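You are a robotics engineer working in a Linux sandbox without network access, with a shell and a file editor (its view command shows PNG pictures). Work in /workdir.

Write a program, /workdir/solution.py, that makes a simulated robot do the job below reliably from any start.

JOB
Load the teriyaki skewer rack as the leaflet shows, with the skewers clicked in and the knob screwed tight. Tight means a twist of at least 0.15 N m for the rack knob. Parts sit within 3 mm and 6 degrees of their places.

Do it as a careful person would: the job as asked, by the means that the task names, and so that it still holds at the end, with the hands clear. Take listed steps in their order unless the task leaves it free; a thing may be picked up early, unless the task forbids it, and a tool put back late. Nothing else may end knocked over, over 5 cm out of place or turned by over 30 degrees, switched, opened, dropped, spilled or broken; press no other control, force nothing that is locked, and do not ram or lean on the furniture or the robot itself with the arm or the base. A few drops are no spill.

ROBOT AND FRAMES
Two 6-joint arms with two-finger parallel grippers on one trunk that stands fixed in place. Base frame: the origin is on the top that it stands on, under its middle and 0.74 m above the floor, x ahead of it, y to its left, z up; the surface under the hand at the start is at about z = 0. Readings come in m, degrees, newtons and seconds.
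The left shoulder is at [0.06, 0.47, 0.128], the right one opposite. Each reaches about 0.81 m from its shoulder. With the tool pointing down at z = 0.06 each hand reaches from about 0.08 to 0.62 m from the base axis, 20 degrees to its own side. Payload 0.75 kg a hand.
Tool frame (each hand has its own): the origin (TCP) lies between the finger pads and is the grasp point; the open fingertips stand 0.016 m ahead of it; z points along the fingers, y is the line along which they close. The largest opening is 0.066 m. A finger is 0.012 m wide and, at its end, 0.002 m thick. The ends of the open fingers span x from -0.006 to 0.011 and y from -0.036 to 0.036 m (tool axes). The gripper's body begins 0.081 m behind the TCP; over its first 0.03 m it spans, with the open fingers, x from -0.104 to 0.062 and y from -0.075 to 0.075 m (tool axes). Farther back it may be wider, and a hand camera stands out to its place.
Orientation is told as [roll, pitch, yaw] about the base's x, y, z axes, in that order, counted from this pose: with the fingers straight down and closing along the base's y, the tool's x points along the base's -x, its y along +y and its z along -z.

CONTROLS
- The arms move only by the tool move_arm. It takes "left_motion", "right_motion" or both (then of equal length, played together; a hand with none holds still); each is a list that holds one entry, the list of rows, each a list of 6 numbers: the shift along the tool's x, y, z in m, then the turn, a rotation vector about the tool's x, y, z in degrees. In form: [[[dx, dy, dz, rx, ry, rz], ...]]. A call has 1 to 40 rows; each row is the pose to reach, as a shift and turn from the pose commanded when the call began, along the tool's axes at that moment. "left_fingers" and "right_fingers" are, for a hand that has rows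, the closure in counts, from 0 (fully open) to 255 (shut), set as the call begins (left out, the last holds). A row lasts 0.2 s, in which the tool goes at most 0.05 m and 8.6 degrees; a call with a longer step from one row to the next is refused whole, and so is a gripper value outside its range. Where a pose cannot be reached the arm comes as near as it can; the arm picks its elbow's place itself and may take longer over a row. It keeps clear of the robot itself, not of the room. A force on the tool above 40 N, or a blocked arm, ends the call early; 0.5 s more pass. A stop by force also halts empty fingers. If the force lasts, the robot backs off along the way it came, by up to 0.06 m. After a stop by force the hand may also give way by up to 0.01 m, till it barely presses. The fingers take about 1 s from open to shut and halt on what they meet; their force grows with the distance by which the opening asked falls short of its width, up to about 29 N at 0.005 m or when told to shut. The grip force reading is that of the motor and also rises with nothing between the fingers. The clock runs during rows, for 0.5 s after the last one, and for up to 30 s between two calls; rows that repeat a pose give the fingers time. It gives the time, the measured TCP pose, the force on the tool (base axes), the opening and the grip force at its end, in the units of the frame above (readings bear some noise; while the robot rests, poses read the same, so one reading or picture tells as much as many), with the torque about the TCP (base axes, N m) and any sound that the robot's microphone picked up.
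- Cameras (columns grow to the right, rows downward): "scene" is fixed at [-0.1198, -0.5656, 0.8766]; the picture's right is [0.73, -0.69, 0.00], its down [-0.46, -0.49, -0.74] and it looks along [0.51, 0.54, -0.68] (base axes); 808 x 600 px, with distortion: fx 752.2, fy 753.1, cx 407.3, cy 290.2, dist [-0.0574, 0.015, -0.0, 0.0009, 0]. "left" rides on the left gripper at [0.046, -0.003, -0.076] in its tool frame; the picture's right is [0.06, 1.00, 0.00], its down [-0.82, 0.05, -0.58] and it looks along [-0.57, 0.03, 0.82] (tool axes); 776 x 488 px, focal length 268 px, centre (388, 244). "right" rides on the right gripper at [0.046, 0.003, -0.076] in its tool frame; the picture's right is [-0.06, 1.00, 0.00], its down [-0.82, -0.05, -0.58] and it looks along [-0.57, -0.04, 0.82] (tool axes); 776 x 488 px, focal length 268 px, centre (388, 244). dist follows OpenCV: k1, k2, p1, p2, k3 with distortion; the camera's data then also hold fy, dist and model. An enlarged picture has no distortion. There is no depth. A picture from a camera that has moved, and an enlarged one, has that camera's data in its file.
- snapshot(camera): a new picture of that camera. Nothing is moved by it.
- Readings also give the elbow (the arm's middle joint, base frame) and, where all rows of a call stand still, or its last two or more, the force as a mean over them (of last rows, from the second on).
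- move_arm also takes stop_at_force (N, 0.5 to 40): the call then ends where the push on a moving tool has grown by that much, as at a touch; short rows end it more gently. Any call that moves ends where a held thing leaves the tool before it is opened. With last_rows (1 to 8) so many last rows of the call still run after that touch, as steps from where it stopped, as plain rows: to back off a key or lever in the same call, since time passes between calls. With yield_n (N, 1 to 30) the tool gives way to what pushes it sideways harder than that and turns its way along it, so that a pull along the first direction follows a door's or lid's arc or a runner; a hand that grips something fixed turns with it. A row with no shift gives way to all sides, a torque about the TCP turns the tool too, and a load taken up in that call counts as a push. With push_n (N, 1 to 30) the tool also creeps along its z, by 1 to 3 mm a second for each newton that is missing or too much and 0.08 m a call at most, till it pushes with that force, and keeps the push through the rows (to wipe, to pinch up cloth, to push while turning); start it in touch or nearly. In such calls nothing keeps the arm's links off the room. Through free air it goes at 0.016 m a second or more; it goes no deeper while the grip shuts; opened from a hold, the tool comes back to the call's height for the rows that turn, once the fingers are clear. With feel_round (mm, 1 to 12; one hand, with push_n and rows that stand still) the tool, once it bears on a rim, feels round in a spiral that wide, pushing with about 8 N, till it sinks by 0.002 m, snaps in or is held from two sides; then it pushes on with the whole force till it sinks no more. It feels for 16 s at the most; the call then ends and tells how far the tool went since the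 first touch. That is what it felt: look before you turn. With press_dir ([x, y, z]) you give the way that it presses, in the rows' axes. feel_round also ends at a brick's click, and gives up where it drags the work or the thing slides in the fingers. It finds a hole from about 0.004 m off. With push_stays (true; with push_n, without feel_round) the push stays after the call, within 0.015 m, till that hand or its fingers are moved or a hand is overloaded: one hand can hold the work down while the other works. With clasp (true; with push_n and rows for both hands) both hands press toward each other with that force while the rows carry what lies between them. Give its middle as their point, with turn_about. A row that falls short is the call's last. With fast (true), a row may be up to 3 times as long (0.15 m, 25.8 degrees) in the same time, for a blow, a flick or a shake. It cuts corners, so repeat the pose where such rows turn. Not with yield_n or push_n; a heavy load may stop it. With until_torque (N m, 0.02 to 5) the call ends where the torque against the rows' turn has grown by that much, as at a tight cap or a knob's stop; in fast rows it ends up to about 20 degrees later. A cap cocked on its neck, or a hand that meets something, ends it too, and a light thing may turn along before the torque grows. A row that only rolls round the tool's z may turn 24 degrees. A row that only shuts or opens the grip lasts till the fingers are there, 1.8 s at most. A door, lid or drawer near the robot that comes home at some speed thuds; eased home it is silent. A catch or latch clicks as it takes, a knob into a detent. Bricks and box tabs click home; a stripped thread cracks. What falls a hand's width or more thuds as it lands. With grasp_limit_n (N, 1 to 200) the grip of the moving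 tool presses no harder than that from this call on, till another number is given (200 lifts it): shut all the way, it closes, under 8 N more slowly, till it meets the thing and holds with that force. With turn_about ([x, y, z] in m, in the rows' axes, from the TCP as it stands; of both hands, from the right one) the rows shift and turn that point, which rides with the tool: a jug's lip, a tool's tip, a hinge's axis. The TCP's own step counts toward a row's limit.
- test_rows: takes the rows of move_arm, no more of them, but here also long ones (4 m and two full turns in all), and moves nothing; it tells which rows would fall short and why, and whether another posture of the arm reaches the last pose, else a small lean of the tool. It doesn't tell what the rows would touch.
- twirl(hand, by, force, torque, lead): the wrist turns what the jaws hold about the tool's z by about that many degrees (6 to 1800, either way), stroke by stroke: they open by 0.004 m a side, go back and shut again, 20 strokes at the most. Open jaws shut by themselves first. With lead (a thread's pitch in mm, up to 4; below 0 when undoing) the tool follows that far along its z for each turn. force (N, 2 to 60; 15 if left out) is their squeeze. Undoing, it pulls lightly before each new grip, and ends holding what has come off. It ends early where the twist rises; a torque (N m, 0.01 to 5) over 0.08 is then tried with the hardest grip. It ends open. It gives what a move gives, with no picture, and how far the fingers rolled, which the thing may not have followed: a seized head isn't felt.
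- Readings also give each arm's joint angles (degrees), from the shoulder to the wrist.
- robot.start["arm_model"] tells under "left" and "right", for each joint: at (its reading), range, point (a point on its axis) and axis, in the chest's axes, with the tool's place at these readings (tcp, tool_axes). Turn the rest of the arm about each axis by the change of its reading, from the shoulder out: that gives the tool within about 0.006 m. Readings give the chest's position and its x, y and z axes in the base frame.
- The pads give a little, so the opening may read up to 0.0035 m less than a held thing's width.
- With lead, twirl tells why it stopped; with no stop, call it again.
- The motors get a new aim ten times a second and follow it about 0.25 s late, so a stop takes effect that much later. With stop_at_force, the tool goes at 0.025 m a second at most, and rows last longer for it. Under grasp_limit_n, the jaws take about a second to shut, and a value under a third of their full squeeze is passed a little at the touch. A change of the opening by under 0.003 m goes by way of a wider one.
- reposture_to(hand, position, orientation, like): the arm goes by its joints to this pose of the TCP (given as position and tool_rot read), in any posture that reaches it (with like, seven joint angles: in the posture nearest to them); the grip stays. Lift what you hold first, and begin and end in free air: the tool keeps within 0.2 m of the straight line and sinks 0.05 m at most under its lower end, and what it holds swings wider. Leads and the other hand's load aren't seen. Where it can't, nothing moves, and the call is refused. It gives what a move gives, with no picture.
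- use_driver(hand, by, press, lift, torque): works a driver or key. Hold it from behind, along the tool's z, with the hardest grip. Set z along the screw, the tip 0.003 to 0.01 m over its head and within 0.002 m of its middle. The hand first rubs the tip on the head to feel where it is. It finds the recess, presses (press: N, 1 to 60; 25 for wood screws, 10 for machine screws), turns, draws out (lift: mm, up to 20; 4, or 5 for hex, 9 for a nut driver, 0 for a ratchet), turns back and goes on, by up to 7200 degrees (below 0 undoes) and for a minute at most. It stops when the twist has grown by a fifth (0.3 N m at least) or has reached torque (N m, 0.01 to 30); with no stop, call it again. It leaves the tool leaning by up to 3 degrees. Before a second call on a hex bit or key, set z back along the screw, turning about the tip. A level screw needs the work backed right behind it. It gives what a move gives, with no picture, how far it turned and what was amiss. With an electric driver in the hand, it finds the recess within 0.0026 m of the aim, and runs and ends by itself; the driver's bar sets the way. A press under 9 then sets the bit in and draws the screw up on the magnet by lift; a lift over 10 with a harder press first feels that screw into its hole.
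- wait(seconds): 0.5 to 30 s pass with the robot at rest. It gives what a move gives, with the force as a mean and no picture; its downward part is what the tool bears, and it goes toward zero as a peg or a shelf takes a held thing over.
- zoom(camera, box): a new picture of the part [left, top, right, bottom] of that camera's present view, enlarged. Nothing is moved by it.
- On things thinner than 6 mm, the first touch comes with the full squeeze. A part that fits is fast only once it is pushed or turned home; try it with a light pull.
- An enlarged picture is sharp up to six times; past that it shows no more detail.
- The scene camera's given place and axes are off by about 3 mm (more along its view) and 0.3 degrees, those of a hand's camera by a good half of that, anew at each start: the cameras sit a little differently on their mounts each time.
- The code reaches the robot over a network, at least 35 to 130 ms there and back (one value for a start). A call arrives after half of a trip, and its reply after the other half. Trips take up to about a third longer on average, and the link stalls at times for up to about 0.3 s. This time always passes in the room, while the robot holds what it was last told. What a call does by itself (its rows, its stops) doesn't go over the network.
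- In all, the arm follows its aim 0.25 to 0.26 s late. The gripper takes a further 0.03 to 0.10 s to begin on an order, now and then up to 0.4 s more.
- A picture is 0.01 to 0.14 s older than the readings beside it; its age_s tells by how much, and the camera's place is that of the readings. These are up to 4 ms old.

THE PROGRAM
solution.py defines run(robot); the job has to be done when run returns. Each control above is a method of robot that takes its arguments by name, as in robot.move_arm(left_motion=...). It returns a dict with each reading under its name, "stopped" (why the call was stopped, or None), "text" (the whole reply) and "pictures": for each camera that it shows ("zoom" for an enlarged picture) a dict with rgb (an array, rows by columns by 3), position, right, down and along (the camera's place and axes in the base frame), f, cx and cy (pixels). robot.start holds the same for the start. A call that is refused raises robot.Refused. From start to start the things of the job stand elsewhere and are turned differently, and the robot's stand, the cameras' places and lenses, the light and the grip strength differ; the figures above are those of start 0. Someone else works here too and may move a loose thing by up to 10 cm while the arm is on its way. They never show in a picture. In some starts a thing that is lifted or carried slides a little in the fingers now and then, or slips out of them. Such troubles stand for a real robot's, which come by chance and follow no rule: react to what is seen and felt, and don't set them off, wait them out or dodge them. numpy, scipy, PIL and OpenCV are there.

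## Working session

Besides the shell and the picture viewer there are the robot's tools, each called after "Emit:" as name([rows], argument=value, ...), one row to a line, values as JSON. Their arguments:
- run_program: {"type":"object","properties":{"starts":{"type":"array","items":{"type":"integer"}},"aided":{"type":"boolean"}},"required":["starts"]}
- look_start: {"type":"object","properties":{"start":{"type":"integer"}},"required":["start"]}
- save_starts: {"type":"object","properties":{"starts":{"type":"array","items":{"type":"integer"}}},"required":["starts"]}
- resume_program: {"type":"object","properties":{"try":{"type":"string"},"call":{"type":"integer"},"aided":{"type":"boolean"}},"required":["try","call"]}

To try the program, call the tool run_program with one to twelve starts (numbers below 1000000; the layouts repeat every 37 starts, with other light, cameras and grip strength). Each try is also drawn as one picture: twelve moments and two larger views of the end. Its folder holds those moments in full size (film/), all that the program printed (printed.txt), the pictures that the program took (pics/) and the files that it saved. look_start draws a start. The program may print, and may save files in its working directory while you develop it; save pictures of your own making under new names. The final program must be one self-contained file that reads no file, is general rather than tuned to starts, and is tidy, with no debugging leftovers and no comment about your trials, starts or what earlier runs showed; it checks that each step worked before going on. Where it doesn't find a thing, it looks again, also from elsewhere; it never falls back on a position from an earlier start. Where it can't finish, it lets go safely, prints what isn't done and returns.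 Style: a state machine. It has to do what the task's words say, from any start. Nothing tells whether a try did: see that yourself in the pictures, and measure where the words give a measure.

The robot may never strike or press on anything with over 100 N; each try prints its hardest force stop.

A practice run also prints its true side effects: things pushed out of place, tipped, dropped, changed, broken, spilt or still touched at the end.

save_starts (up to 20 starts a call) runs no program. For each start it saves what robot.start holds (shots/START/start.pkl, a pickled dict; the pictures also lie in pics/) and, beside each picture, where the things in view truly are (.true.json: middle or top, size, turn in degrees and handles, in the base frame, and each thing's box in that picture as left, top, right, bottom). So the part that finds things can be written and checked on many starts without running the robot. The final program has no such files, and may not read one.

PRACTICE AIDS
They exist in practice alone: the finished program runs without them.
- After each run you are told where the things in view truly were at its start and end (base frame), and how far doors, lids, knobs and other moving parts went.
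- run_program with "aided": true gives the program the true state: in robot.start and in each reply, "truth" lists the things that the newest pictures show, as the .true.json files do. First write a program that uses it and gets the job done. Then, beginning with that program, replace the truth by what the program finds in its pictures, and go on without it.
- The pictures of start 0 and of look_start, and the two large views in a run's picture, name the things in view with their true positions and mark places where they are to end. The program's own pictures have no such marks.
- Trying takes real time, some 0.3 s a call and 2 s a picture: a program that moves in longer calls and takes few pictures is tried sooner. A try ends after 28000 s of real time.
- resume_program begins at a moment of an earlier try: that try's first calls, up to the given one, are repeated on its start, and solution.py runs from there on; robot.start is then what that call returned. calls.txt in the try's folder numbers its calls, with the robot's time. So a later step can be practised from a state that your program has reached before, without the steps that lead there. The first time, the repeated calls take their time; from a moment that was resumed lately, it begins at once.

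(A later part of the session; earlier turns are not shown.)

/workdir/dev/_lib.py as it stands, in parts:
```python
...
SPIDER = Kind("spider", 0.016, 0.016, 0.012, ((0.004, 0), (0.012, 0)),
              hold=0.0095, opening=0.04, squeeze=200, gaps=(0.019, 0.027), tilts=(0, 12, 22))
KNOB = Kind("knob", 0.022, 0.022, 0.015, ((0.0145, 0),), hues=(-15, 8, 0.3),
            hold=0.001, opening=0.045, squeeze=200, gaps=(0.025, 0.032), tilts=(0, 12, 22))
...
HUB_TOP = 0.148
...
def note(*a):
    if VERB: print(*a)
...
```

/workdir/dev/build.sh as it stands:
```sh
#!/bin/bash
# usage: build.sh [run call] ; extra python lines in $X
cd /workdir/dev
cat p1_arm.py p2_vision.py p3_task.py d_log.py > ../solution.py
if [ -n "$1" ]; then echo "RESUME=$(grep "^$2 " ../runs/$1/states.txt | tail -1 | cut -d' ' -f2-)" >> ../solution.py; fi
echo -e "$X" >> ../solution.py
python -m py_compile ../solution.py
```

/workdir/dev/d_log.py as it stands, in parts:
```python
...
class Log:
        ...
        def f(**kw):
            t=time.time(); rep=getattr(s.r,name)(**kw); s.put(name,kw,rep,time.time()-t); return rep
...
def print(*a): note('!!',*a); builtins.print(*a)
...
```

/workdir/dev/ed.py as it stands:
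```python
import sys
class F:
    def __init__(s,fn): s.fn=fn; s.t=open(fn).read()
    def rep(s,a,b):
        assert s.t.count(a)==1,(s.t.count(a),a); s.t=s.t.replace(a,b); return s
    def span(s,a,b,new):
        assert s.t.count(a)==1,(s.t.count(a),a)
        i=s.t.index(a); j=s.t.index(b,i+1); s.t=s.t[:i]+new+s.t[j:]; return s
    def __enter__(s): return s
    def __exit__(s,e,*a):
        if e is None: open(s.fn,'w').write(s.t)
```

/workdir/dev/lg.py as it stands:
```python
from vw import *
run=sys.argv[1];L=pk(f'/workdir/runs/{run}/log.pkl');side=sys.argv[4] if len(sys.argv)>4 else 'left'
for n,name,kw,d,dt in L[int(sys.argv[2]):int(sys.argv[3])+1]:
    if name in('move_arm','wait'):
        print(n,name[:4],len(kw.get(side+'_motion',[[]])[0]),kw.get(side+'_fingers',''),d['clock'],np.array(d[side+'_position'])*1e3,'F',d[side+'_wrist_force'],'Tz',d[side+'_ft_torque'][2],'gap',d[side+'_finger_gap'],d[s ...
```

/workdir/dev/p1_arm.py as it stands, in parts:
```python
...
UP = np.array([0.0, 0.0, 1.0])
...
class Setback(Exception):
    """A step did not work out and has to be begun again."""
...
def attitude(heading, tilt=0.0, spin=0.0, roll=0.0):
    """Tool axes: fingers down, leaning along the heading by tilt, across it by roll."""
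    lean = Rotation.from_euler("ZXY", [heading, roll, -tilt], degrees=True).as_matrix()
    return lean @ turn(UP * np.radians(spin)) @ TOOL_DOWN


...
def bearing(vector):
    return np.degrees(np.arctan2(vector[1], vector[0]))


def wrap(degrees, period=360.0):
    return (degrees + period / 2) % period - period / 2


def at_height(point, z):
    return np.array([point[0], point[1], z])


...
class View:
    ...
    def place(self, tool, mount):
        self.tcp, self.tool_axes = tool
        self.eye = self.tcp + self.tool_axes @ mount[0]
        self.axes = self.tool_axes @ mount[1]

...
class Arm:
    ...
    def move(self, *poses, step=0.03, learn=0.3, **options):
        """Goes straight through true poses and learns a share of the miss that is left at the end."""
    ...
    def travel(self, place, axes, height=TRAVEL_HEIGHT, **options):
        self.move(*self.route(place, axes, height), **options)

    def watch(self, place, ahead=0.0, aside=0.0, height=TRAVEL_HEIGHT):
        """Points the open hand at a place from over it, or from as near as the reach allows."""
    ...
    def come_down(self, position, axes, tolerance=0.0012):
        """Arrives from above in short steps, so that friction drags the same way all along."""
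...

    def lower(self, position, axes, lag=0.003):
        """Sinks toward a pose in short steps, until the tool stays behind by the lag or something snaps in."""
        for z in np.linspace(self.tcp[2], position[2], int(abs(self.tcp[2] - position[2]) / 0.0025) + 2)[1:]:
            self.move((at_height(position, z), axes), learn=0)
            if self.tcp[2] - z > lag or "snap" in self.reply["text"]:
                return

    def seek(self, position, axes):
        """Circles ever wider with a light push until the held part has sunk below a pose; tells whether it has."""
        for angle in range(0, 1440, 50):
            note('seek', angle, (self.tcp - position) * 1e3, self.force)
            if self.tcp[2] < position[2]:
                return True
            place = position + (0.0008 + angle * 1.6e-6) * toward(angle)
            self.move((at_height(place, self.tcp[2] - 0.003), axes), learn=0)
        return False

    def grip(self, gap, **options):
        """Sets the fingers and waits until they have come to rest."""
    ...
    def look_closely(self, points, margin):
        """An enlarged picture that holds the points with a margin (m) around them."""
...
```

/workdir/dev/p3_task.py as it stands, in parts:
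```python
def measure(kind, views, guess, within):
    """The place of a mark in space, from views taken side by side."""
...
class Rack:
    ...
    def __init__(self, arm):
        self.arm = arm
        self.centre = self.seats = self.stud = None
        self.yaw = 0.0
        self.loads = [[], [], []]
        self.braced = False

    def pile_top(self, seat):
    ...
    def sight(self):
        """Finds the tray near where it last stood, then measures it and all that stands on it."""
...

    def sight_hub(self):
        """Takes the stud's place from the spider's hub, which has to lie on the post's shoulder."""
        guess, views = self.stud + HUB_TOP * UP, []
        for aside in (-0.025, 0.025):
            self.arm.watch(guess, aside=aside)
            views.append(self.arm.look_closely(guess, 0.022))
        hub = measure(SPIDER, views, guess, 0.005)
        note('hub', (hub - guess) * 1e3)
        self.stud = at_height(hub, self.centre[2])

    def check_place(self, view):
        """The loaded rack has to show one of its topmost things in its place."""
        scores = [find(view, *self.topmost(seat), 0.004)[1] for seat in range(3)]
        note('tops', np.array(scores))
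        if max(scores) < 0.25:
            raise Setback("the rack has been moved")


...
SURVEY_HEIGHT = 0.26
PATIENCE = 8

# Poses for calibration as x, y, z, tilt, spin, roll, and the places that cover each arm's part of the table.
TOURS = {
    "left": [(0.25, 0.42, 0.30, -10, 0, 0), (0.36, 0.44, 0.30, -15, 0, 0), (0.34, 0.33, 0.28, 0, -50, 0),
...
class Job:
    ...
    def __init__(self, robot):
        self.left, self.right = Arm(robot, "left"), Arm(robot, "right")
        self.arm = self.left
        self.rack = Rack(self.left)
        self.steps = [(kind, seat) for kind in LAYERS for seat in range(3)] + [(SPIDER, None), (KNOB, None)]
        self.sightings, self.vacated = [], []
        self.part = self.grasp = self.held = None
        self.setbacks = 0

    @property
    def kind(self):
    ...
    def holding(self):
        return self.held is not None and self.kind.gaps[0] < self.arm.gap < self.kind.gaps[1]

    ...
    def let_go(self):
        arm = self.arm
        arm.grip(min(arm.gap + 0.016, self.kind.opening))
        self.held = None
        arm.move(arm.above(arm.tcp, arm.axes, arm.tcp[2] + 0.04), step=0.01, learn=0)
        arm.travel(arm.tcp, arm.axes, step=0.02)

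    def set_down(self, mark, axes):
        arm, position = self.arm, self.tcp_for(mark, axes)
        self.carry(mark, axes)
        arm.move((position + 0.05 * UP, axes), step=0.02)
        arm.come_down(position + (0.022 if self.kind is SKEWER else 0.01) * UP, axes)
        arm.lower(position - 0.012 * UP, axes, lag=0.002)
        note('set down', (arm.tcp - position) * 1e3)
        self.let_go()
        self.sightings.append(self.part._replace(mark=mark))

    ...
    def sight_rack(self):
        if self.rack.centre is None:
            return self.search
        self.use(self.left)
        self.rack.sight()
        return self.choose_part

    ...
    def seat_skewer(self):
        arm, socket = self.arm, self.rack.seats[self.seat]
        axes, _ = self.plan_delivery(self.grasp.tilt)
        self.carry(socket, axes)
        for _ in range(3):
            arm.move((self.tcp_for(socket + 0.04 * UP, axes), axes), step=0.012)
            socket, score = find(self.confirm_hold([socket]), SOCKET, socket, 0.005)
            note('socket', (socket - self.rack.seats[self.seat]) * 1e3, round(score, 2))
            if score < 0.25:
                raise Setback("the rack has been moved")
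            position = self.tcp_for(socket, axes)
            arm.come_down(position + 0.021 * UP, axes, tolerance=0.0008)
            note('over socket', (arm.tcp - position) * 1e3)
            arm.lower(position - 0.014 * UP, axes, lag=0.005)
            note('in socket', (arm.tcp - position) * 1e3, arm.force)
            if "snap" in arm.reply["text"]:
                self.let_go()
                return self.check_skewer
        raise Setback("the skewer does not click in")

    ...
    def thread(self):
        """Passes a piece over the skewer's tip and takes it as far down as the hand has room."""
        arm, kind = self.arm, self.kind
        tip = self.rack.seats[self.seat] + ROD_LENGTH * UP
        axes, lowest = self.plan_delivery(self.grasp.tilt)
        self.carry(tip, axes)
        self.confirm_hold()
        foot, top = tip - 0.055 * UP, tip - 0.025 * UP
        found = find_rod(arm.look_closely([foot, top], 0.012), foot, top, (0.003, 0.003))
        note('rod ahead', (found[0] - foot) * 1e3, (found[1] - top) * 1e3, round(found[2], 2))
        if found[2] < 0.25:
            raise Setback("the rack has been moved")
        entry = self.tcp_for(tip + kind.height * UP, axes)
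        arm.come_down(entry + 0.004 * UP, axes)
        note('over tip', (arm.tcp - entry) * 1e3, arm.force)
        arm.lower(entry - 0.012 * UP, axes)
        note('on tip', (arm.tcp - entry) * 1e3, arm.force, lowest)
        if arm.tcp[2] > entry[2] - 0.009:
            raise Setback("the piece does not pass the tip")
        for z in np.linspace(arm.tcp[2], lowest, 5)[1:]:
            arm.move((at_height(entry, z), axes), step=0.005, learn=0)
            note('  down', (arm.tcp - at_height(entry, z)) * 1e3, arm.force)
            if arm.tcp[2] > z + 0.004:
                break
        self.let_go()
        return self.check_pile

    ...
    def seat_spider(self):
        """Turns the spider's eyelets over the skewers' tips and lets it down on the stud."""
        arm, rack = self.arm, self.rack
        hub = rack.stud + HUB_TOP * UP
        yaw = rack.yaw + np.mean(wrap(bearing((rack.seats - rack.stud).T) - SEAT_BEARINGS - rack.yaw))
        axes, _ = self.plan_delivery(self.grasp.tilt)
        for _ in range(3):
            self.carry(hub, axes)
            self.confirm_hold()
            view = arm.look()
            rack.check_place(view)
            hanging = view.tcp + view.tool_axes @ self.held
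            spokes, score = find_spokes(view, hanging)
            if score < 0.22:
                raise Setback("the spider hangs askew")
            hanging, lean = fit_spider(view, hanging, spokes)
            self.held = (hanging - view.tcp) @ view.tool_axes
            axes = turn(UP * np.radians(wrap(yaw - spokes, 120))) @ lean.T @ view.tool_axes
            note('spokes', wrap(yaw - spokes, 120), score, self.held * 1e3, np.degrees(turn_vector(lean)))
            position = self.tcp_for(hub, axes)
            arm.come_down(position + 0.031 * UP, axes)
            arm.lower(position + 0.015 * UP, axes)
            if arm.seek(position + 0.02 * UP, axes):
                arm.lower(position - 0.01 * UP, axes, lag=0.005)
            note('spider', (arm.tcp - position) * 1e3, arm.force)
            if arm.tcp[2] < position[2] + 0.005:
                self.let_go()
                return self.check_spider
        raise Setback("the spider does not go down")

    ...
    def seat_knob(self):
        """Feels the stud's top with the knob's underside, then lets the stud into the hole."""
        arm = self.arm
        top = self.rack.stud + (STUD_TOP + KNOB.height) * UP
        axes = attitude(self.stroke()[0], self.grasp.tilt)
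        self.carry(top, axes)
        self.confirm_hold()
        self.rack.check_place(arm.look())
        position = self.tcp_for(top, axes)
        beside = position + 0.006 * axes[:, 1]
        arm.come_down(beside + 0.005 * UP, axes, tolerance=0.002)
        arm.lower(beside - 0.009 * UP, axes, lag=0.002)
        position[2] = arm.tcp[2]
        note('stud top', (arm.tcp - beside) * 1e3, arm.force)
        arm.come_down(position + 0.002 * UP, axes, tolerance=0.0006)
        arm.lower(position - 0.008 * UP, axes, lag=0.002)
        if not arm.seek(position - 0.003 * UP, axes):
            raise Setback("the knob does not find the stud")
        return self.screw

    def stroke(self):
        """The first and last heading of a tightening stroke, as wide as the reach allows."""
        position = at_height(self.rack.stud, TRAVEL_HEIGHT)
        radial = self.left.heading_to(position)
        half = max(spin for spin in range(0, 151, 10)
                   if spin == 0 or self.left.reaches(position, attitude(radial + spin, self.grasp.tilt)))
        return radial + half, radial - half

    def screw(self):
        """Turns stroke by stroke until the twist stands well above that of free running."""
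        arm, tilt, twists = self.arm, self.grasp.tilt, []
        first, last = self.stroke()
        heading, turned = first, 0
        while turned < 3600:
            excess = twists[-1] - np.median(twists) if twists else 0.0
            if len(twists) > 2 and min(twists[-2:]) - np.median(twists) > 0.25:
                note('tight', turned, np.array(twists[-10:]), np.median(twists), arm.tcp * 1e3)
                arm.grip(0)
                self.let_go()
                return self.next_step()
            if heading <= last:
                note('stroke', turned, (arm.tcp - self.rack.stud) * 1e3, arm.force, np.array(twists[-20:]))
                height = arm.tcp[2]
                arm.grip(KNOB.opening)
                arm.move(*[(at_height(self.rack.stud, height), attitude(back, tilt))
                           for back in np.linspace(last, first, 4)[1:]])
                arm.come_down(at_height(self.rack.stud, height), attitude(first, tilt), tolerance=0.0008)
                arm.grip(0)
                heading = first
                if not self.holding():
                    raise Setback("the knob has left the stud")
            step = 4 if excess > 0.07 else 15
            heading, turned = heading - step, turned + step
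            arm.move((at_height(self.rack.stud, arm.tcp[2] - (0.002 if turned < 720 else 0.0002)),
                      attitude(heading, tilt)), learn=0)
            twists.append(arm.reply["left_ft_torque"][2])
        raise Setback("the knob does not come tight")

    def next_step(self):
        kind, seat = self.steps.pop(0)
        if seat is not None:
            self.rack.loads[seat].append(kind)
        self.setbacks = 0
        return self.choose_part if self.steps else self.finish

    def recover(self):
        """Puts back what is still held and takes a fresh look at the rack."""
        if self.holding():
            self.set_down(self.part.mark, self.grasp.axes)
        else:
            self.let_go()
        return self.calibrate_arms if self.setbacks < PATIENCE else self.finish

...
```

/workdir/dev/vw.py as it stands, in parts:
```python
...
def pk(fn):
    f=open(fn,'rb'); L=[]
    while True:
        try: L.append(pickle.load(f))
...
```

View /workdir/runs/027_start0/film.png

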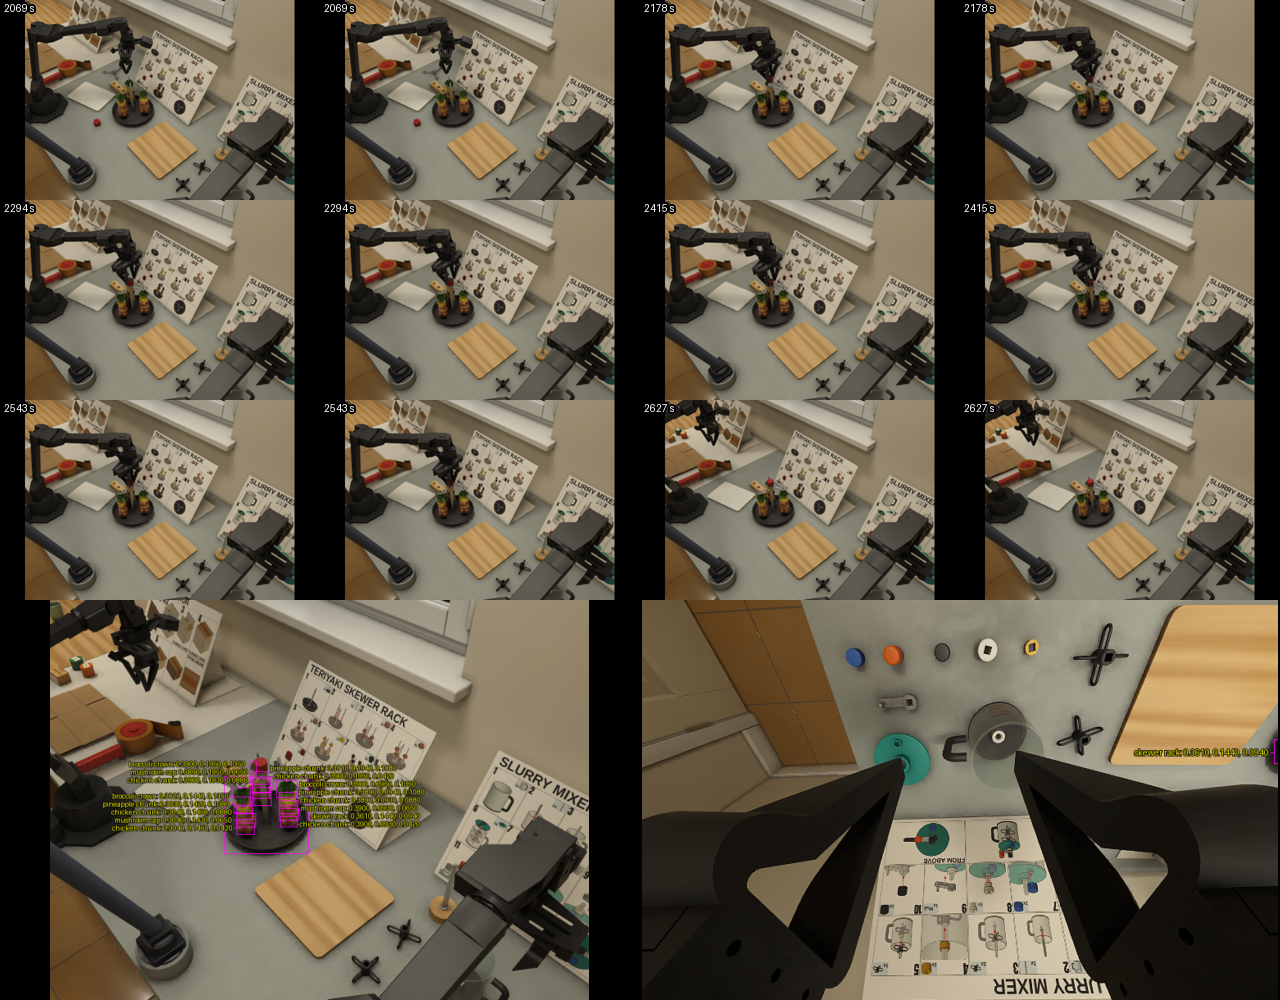

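```bash
cd /workdir/dev; cat > t1.py <<'E'
from vw import *
L=pk('/workdir/runs/027_start0/log.pkl');c0=0
for n,name,kw,d,dt in L:
    c=d.get('clock',c0)
    if n<130 or n>315: print('%d:%s %.1f/%.1f'%(n,name[:2],dt,c-c0),end=' | ')
    c0=c
E
python t1.py; python lg.py 027_start0 325 350
```

```text
0:st 0.0/2069.4 | 1:sn 0.6/0.0 | 2:sn 0.5/0.0 | 3:te 0.2/0.0 | 4:te 0.2/0.0 | 5:mo 1.4/3.8 | 6:zo 0.6/0.0 | 7:mo 2.6/6.6 | 8:mo 1.0/2.1 | 9:zo 0.6/0.0 | 10:mo 0.6/1.4 | 11:zo 0.6/0.0 | 12:mo 0.7/1.5 | 13:mo 0.8/1.7 | 14:mo 0.5/1.0 | 15:mo 0.5/1.1 | 16:mo 0.5/1.1 | 17:mo 0.9/1.4 | 18:wa 0.8/1.1 | 19:mo 1.8/2.7 | 20:te 0.2/0.0 | 21:mo 4.3/6.6 | 22:zo 0.7/0.0 | 23:sn 0.6/0.0 | 24:mo 1.0/1.9 | 25:mo 0.7/1.1 | 26:mo 0.7/1.1 | 27:mo 0.7/1.1 | 28:mo 0.7/1.0 | 29:mo 0.7/1.1 | 30:mo 0.8/1.1 | 31:mo 1.9/1.0 | 32:mo 3.1/1.1 | 33:mo 3.3/1.1 | 34:mo 3.4/1.1 | 35:mo 3.3/1.0 | 36:mo 3.5/1.1 | 37:mo 3.5/1.1 | 38:mo 3.5/1.1 | 39:mo 3.3/1.0 | 40:mo 3.5/1.1 | 41:mo 3.3/1.1 | 42:mo 3.3/1.0 | 43:mo 3.5/1.1 | 44:mo 4.5/1.2 | 45:mo 3.8/1.1 | 46:mo 2.2/1.3 | 47:wa 0.5/1.2 | 48:mo 0.9/2.1 | 49:mo 0.6/1.2 | 50:mo 0.8/1.7 | 51:zo 0.7/0.0 | 52:mo 1.0/2.2 | 53:zo 0.7/0.0 | 54:te 0.2/0.0 | 55:te 0.2/0.0 | 56:mo 1.3/3.2 | 57:zo 0.7/0.0 | 58:mo 1.7/4.1 | 59:mo 1.1/2.3 | 60:zo 0.6/0.0 | 61:mo 0.6/1.4 | 62:zo 0.6/0.0 | 63:mo 0.6/1.5 | 64:mo 0.9/1.8 | 65:mo 0.5/1.1 | 66:mo 0.6/1.1 | 67:mo 0.5/1.0 | 68:mo 0.9/1.4 | 69:wa 1.0/1.3 | 70:mo 1.9/2.7 | 71:mo 6.3/8.3 | 72:zo 0.7/0.0 | 73:sn 0.9/0.0 | 74:mo 0.8/1.4 | 75:mo 0.8/1.1 | 76:mo 0.8/1.1 | 77:mo 1.0/1.1 | 78:mo 0.9/1.1 | 79:mo 0.8/1.1 | 80:mo 0.8/1.0 | 81:mo 0.9/1.1 | 82:mo 3.1/1.1 | 83:mo 2.4/1.3 | 84:mo 1.3/1.0 | 85:mo 1.1/1.1 | 86:mo 1.0/1.0 | 87:mo 0.9/1.1 | 88:mo 2.6/1.1 | 89:mo 3.9/1.0 | 90:mo 3.7/1.1 | 91:mo 5.6/1.6 | 92:mo 5.8/1.7 | 93:mo 5.9/1.6 |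 94:mo 6.3/1.7 | 95:mo 6.0/1.7 | 96:mo 6.3/1.6 | 97:mo 6.5/1.7 | 98:mo 6.7/1.6 | 99:mo 6.7/1.7 | 100:mo 7.1/1.9 | 101:mo 7.3/1.7 | 102:mo 6.4/1.6 | 103:mo 7.6/2.0 | 104:mo 5.8/1.7 | 105:mo 5.9/1.6 | 106:mo 5.8/1.7 | 107:mo 5.7/1.6 | 108:mo 5.4/1.7 | 109:mo 6.2/1.9 | 110:mo 5.3/1.6 | 111:mo 2.3/1.4 | 112:wa 0.6/1.2 | 113:mo 4.2/8.7 | 114:mo 1.4/2.7 | 115:mo 0.5/1.1 | 116:mo 0.6/1.0 | 117:mo 0.6/1.1 | 118:mo 0.6/1.1 | 119:mo 0.6/1.0 | 120:mo 0.6/1.1 | 121:mo 0.5/1.1 | 122:mo 0.7/1.0 | 123:mo 3.1/1.4 | 124:wa 5.0/1.2 | 125:mo 7.2/1.8 | 126:mo 7.3/1.7 | 127:mo 6.6/1.6 | 128:mo 6.1/1.7 | 129:mo 7.2/1.6 | 316:mo 5.8/1.7 | 317:mo 5.9/1.7 | 318:mo 5.8/1.7 | 319:mo 5.9/1.6 | 320:mo 1.9/0.9 | 321:wa 0.6/1.1 | 322:mo 3.9/8.8 | 323:mo 1.3/2.7 | 324:mo 0.7/1.2 | 325:mo 0.5/1.1 | 326:mo 0.5/1.1 | 327:mo 0.5/1.0 | 328:mo 0.6/1.3 | 329:mo 0.6/1.1 | 330:mo 0.5/1.1 | 331:mo 0.5/1.1 | 332:mo 0.5/1.0 | 333:mo 3.2/1.5 | 334:wa 3.9/1.1 | 335:mo 6.4/1.7 | 336:mo 6.4/1.7 | 337:mo 5.8/1.6 | 338:mo 6.0/1.8 | 339:mo 5.8/1.6 | 340:mo 3.5/1.1 | 341:mo 3.7/1.0 | 342:mo 3.6/1.1 | 343:mo 3.5/1.0 | 344:mo 3.0/0.9 | 345:wa 3.9/1.2 | 346:mo 1.9/0.8 | 347:wa 0.5/1.2 | 348:mo 1.1/2.0 | 349:mo 0.5/1.1 | 350:mo 1.6/3.6 | 325 move 2  2593.1 [361.4 142.  199.5] F [7.1, -5.6, 2.5] Tz 0.04 gap 0.0449 0.0 
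326 move 2  2594.2 [362.3 143.4 196.7] F [2.4, -3.4, 2.0] Tz 0.06 gap 0.0449 0.1 
327 move 2  2595.2 [361.  142.5 191.7] F [2.0, -1.2, 2.0] Tz 0.02 gap 0.0449 0.1 
328 move 3  2596.5 [359.7 142.2 203.1] F [-5.2, 3.7, -2.5] Tz 0.04 gap 0.0449 0.0 
329 move 2  2597.6 [361.7 142.7 201.7] F [1.7, -2.7, 2.7] Tz 0.05 gap 0.0449 0.2 
330 move 2  2598.7 [361.7 142.3 198.8] F [3.0, -2.5, 2.0] Tz 0.08 gap 0.0449 0.0 
331 move 2  2599.8 [361.  142.9 194.1] F [2.8, -3.5, 1.5] Tz 0.07 gap 0.0449 0.1 
332 move 2  2600.8 [360.8 143.  192.2] F [4.0, -4.1, 2.4] Tz -0.02 gap 0.0449 0.1 
333 move 1 255 2602.3 [361.7 143.2 192.2] F [2.1, 0.1, -0.2] Tz -0.04 gap 0.0283 28.5 
334 wait 0  2603.4 [361.7 143.2 192.2] F [1.3, 0.2, 0.3] Tz -0.02 gap 0.0283 29.0 
335 move 5  2605.1 [361.8 143.2 192.2] F [0.8, -0.4, 4.4] Tz 0.12 gap 0.0283 28.9 
336 move 5  2606.8 [361.8 143.1 192.1] F [1.5, -1.3, 2.8] Tz 0.13 gap 0.0283 28.4 
337 move 5  2608.4 [361.8 143.1 192.1] F [0.1, -0.3, 1.8] Tz 0.1 gap 0.0283 29.0 
338 move 5  2610.2 [361.8 143.1 192. ] F [-2.3, 3.6, 1.5] Tz 0.15 gap 0.0283 28.8 
339 move 5  2611.8 [361.8 143.1 192. ] F [-0.1, 1.9, 1.7] Tz 0.28 gap 0.0283 28.7 
340 move 2  2612.9 [361.7 143.1 192. ] F [-0.3, 2.9, 1.4] Tz 0.3 gap 0.0283 28.9 
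341 move 2  2613.9 [361.7 143.1 192. ] F [-1.0, 2.5, 0.3] Tz 0.34 gap 0.0283 28.7 
342 move 2  2615.0 [361.7 143.1 192. ] F [-2.6, 3.7, 1.6] Tz 0.39 gap 0.0283 29.1 
343 move 2  2616.0 [361.5 143.  191.9] F [-1.0, 1.1, 2.1] Tz 0.44 gap 0.0283 28.9 
344 move 1 255 2616.9 [361.5 143.  192. ] F [-0.6, 0.6, 0.0] Tz 0.02 gap 0.0283 29.5 
345 wait 0  2618.1 [361.5 143.  192. ] F [-0.7, 1.7, 0.3] Tz -0.04 gap 0.0283 28.6 
346 move 1 84 2618.9 [360.8 142.5 192. ] F [-2.0, 1.2, -1.3] Tz 0.0 gap 0.0443 0.1 
347 wait 0  2620.1 [360.9 142.5 192.1] F [-0.8, 1.5, -0.9] Tz 0.03 gap 0.0443 0.0 
348 move 7  2622.1 [360.2 142.  230.1] F [-6.1, 5.4, -4.1] Tz 0.04 gap 0.0443 0.1 
349 move 2  2623.2 [359.8 142.5 233.2] F [-5.5, 5.4, -3.1] Tz 0.0 gap 0.0443 0.0 
350 move 14  2626.8 [280.9 474.7 290.2] F [4.8, -0.6, 2.3] Tz 0.08 gap 0.0443 0.1 
```

```bash
cd /workdir/dev; cat > e1.py <<'E'
from ed import F
with F('p3_task.py') as f:
    f.rep("        self.braced = False\n","        self.braced = self.capped = False\n")
    f.span("    def sight_hub(self):","    def check_place",
'''    def sight_hub(self):
        """Takes the stud's place from the spider's hub or the knob; returns how far that is above its place."""
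        kind = KNOB if self.capped else SPIDER
        guess, views = self.stud + (HUB_TOP + self.capped * KNOB.height) * UP, []
        for aside in (-0.025, 0.025):
            self.arm.watch(guess, aside=aside)
            views.append(self.arm.look_closely(guess, 0.026))
        self.capped = False
        top = measure(kind, views, guess, 0.006)
        self.capped = kind is KNOB
        note('hub', (top - guess) * 1e3)
        self.stud = at_height(top, self.centre[2])
        return top[2] - guess[2]

''')
    f.rep("        self.setbacks = 0\n\n    @property","        self.twists, self.turned, self.knob_level = [], 0, 0.0\n        self.setbacks = 0\n\n    @property")
    f.rep("        self.rack.sight()\n        return self.choose_part","        self.rack.sight()\n        return self.regrip_knob if self.rack.capped else self.choose_part")
    f.rep('''            raise Setback("the knob does not find the stud")
        return self.screw
''','''            raise Setback("the knob does not find the stud")
        self.twists, self.turned, self.knob_level = [], 0, position[2] - 0.0045
        return self.turn_knob
''')
    f.span("    def screw(self):","    def next_step",
'''    def turn_knob(self):
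        """One stroke: in long steps while the knob runs free, in short ones once it bites."""
        arm, (first, last) = self.arm, self.stroke()
        heading, short_steps, firm = first, 0, 0
        while heading > last and firm < 2:
            step = min(4 if short_steps > 0 else 75, heading - last)
            heading, self.turned, short_steps = heading - step, self.turned + step, short_steps - 1
            position = at_height(self.rack.stud, arm.tcp[2] - (0.002 if self.turned < 600 else 0.0003))
            try:
                arm.move((position, attitude(heading, self.grasp.tilt)), learn=0, until_torque=0.28)
            except Setback:
                heading, short_steps = heading + wrap(bearing(arm.axes[:, 1]) - 90 - heading), 6
            twist = arm.reply["left_ft_torque"][2]
            if short_steps < 0:
                self.twists.append(twist)
            excess = twist - np.median(self.twists or [0.1])
            note('twist', self.turned, round(excess, 2), (arm.tcp - self.rack.stud) * 1e3, arm.force)
            short_steps = max(short_steps, 2) if excess > 0.07 else short_steps
            firm = firm + 1 if excess > TIGHT else 0
        if firm and not self.rack.capped:
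            self.swing(heading, first)
            raise Setback("the knob is cocked on the stud")
        self.rack.capped = True
        return self.check_knob if firm > 1 else self.regrip_knob

    def swing(self, start, end):
        position = at_height(self.rack.stud, self.arm.tcp[2])
        self.arm.move(*[(position, attitude(heading, self.grasp.tilt)) for heading in np.linspace(start, end, 4)[1:]])

    def regrip_knob(self):
        arm, (first, last) = self.arm, self.stroke()
        position = at_height(self.rack.stud, self.knob_level - min(self.turned / 360 * PITCH, 0.006))
        axes = attitude(first, self.grasp.tilt)
        arm.grip(KNOB.opening)
        if arm.tcp[2] < position[2] + 0.01:
            self.swing(last, first)
        else:
            arm.travel(position, axes)
        arm.come_down(position, axes)
        arm.grip(0)
        if not KNOB.gaps[0] < arm.gap < KNOB.gaps[1] or self.turned > 3600 * (self.setbacks + 1):
            raise Setback("the knob does not come tight")
        return self.turn_knob

    def check_knob(self):
        self.arm.grip(0)
        self.let_go()
        if self.rack.sight_hub() > 0.004:
            raise Setback("the knob is not down on the spider")
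        return self.next_step()

''')
    f.rep("        if self.holding():\n            self.set_down(self.part","        if self.holding() and not self.rack.capped:\n            self.set_down(self.part")
    f.rep("PATIENCE = 8\n","PATIENCE = 8\nPITCH = 0.001\nTIGHT = 0.24            # N m beyond the wrist's own friction\n")
E
python e1.py; X="PATIENCE=3\nRESUME['seen']=[(n,m,70.5 if n=='spider' else y) for n,m,y in RESUME['seen']]" ./build.sh 024_start0 831
```

```text
(no output)
```

Emit:
resume_program(try="024_start0", call=1556)

```text
start 0: the program ran to its end; ended at 2492 s after 222 calls; force stops 0; side effects: none; picture: runs/028_start0/film.png
truly, at the start (base frame, m): skewer rack middle [0.361, 0.145, 0.094], turned -90.0 degrees; chicken chunk middle [0.22, 0.445, 0.02], turned 107.0 degrees; chicken chunk middle [0.241, 0.376, 0.02], turned 154.0 degrees; chicken chunk middle [0.262, 0.307, 0.02], turned -159.0 degrees; mushroom cap middle [0.25, -0.027, 0.021], turned 118.0 degrees; mushroom cap middle [0.247, -0.099, 0.021], turned 165.0 degrees; mushroom cap middle [0.243, -0.171, 0.021], turned -148.0 degrees; chicken chunk middle [0.289, 0.466, 0.02], turned 169.0 degrees; chicken chunk middle [0.31, 0.397, 0.02], turned -144.0 degrees; chicken chunk middle [0.331, 0.328, 0.02], turned -97.0 degrees; pineapple chunk middle [0.32, -0.031, 0.018], turned -180.0 degrees; pineapple chunk middle [0.317, -0.104, 0.018], turned -133.0 degrees; pineapple chunk middle [0.315, -0.176, 0.018], turned -86.0 degrees; broccoli crown middle [0.394, -0.034, 0.029], turned -149.0 degrees; broccoli crown middle [0.39, -0.106, 0.029], turned -102.0 degrees; broccoli crown middle [0.387, -0.178, 0.029], turned -55.0 degrees
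truly, at the end (base frame, m): skewer rack middle [0.361, 0.145, 0.094], turned -90.0 degrees; chicken chunk middle [0.389, 0.193, 0.088], turned -178.0 degrees; chicken chunk middle [0.389, 0.094, 0.042], turned 132.0 degrees; chicken chunk middle [0.39, 0.195, 0.042], turned 175.0 degrees; mushroom cap middle [0.39, 0.093, 0.065], turned 141.0 degrees; mushroom cap middle [0.304, 0.144, 0.065], turned 180.0 degrees; mushroom cap middle [0.388, 0.196, 0.065], turned -110.0 degrees; chicken chunk middle [0.303, 0.145, 0.042], turned 128.0 degrees; chicken chunk middle [0.389, 0.094, 0.088], turned -179.0 degrees; chicken chunk middle [0.304, 0.145, 0.088], turned -126.0 degrees; pineapple chunk middle [0.389, 0.094, 0.108], turned 139.0 degrees; pineapple chunk middle [0.303, 0.143, 0.108], turned -121.0 degrees; pineapple chunk middle [0.391, 0.195, 0.108], turned 13.0 degrees; broccoli crown middle [0.39, 0.096, 0.135], turned -136.0 degrees; broccoli crown middle [0.302, 0.145, 0.135], turned -70.0 degrees; broccoli crown middle [0.389, 0.195, 0.135], turned -20.0 degrees
```

```bash
cd /workdir; cat runs/028_start0/out.txt | cut -c1-260
```

```text
[2] ===== 2 spider None clock 2069.4 real 0
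[4] grasp left [476.81 466.68  16.  ] 0 11
[6] seen sp(477,467)
[11] measure spider [477.05 466.93  13.44] [0.39 0.38] 0.02
[11] measure spider [477.13 466.96  13.31] [0.53 0.51] 0.02
[16] at grasp [-0.39  0.38 -0.41] [-1.6  0.1  1.4]
[22] held [-1.36 -0.    9.07] [ 0.68 -0.56  0.  ] 0.33 0.0232
[23] tops [0.01 0.4  0.41]
[23] spokes -0.6201707361433222 0.4947766363620758 [-0.44 -0.65  7.57] [-0.65  0.34 -0.48]
[31] seek 0 [ 0.04 -0.61  5.4 ] [ 3.1 -4.2  1.3]
[32] seek 50 [ 0.05 -0.22  1.92] [-2.6  1.3  0. ]
[33] seek 100 [ 0.34  0.18 -1.2 ] [ 4.8 -7.4  1. ]
[45] spider [ 0.23  0.2  -2.7 ] [ 0.7 -0.1 13.1]
[53] measure spider [356.79 140.68 176.56] [0.32 0.27] 0.15
[53] measure spider [356.97 140.72 175.97] [0.38 0.34] 0.01
[53] hub [-0.04 -0.86 -2.52]
[53] ===== 1 knob None clock 2136.1 real 73
[55] grasp left [187.47 209.24  22.  ] 0 0
[57] seen kn(189,199)
[62] measure knob [188.39 198.08  20.43] [0.53 0.54] 0.08
[62] measure knob [188.95 198.08  20.08] [0.42 0.45] 0.02
[67] at grasp [-0.38 -0.98  0.07] [ 0.1 -1.1  2. ]
[72] held [0.71 0.   1.17] [ 0.31 -0.79  0.  ] 0.55 0.0286
[73] tops [0.51 0.42 0.08]
[78] stud top [0.24 0.21 4.73] [ 2.3 -1.4  1.5]
[86] seek 0 [ 0.88  0.62 -5.01] [ 1.7 -2.4  2.9]
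[87] twist 75 0.0 [  1.51   0.83 176.72] [-2.6  2.8 -0.7]
[88] twist 150 -0.01 [  0.9    0.84 176.9 ] [ 3.4 -2.7  0.4]
[89] twist 225 0.0 [  0.     0.85 176.61] [ 2.2 -2.2  0. ]
[90] twist 300 0.0 [  0.3    0.85 174.61] [-0.9  2.9  1.7]
[101] twist 375 0.04 [  0.     0.65 181.71] [ 4.9 -4.3  3.5]
[102] twist 450 0.0 [  0.31   2.34 181.6 ] [-4.2  7.3  2.1]
[103] twist 525 0.04 [  1.61   2.33 181.19] [0.8 0.9 8.7]
[104] twist 600 0.06 [  2.41   1.13 180.9 ] [-3.3  6.2 -0.4]
[115] twist 675 0.01 [  0.11   0.94 180.23] [-3.5  4.1  0.5]
[116] twist 750 -0.0 [  0.31   2.34 180.11] [-5.2  7.   0. ]
[117] twist 825 0.0 [  1.71   2.33 180.1 ] [ 3.7 -2.7  5.2]
[118] twist 900 0.0 [  2.21   1.13 179.71] [ 4.1 -3.6  0.1]
[129] twist 975 0.05 [  0.81   1.43 179.81] [ 4.4 -2.5  1.9]
[130] twist 1050 -0.01 [  1.01   1.73 179.82] [-3.6  5.5 -0.5]
[131] twist 1125 0.03 [  1.51   1.83 179.6 ] [ 7.6 -5.9  3.5]
[132] twist 1200 0.0 [  1.61   1.03 179.32] [-5.2  7.   0.6]
[143] twist 1275 0.01 [  1.11   1.33 178.21] [-3.8  5.7  0.3]
[144] twist 1350 0.0 [  1.01   1.24 178.01] [ 2.8 -2.5  0. ]
[145] twist 1425 0.01 [  1.01   1.24 177.71] [-3.3  6.4 -0.3]
[146] twist 1500 0.01 [  1.01   1.44 177.51] [0.6 0.1 4.1]
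[157] twist 1575 0.03 [  0.4    1.14 177.31] [-2.   4.4 -0.5]
[158] twist 1650 0.02 [  0.81   1.64 177.  ] [-4.2  6.2 -0.2]
[159] twist 1725 0.0 [  1.3    1.74 176.79] [-2.5  4.2  3.2]
[160] twist 1800 0.02 [  1.51   1.24 176.6 ] [-2.2  3.6  0.5]
[175] twist 1875 0.0 [  0.3    0.65 177.41] [1.1 0.8 2.5]
[176] twist 1950 0.01 [  0.41   1.94 177.31] [-4.   4.9  1.5]
[177] twist 2025 0.0 [  1.51   2.13 177.2 ] [-5.2  7.4 -0.5]
[178] twist 2100 0.01 [  1.6    1.04 176.8 ] [ 5.9 -4.5  5.4]
[189] twist 2175 0.01 [ -0.     0.55 176.31] [ 3.5 -3.1  0.5]
[190] twist 2250 0.01 [  0.21   2.04 176.11] [-6.1  7.3 -0.1]
[191] twist 2325 0.05 [  1.71   2.54 175.98] [ 6.1 -3.4  3.3]
[192] twist 2400 -0.01 [  2.     0.84 175.69] [1.4 1.9 2. ]
[207] twist 2475 0.17 [  0.2    0.74 176.01] [ 1.  -2.8  4.1]
[208] twist 2479 0.21 [  0.1    0.74 176.01] [ 3.9 -4.7  4.2]
[209] twist 2483 0.21 [  0.1    0.84 176.01] [-2.4  4.   1.1]
[210] twist 2487 0.32 [  0.1    0.95 176.01] [-5.5  6.   0.5]
[211] twist 2491 0.35 [  0.2    0.94 176.01] [-4.4  5.7 -0.4]
[221] measure knob [357.01 141.32 196.23] [0.5  0.52] 0.06
[221] measure knob [357.1  141.16 197.3 ] [0.44 0.43] 0.27
[221] hub [ 0.12  0.44 -3.19]
[222] END 0 clock 2492.1 real 693
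```

```bash
cd /workdir/dev; cat > e1.py <<'E'
from ed import F
with F('p1_arm.py') as f:
    f.span("    def lower(self","    def seek",
'''    def lower(self, position, axes):
        """Sinks toward a pose in short steps, until the tool stays well behind or something snaps in."""
        lags = []  # note
        for z in np.linspace(self.tcp[2], position[2], int(abs(self.tcp[2] - position[2]) / 0.0025) + 2)[1:]:
            self.move((at_height(position, z), axes), learn=0)
            lags.append('%.1f/%.0f' % ((self.tcp[2] - z) * 1e3, self.force[2]))  # note
            if self.tcp[2] - z > 0.0047 or "snap" in self.reply["text"]:
                break
        note('lags', *lags)

''')
with F('p3_task.py') as f:
    f.rep("arm.lower(position - 0.012 * UP, axes, lag=0.002)","arm.lower(position - 0.012 * UP, axes)")
    f.rep("arm.lower(position - 0.014 * UP, axes, lag=0.005)","arm.lower(position - 0.014 * UP, axes)")
    f.rep("arm.lower(position - 0.01 * UP, axes, lag=0.005)","arm.lower(position - 0.01 * UP, axes)")
    f.rep("arm.lower(beside - 0.009 * UP, axes, lag=0.002)","arm.lower(beside - 0.012 * UP, axes)")
    f.rep("arm.lower(position - 0.008 * UP, axes, lag=0.002)","arm.lower(position - 0.008 * UP, axes)")
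    f.rep("arm.come_down(position + 0.002 * UP, axes, tolerance=0.0006)","arm.come_down(position + 0.003 * UP, axes)")
    f.rep("self.twists, self.turned, self.knob_level = [], 0, position[2] - 0.0045","self.twists, self.turned = [], 0")
    f.rep("self.twists, self.turned, self.knob_level = [], 0, 0.0","self.twists, self.turned = [], 0")
    f.rep("position = at_height(self.rack.stud, self.knob_level - min(self.turned / 360 * PITCH, 0.006))",
          "position = self.rack.stud + (HUB_TOP + KNOB.height + KNOB.hold + max(6 - self.turned / 360, 0) * PITCH) * UP")
    f.rep("        self.stud = at_height(top, self.centre[2])\n","        self.stud = at_height(top, self.stud[2] if self.capped else top[2] - HUB_TOP)\n")
    f.rep("        arm.come_down(position, axes)\n        arm.grip(0)","        arm.come_down(position, axes, tolerance=0.0018)\n        arm.grip(0)")
    f.rep("arm.lower(entry - 0.012 * UP, axes)","arm.lower(entry - 0.014 * UP, axes)")
    f.rep("arm.lower(position + 0.015 * UP, axes)","arm.lower(position + 0.014 * UP, axes)")
E
python e1.py; X="PATIENCE=4" ./build.sh
```

```text
(no output)
```

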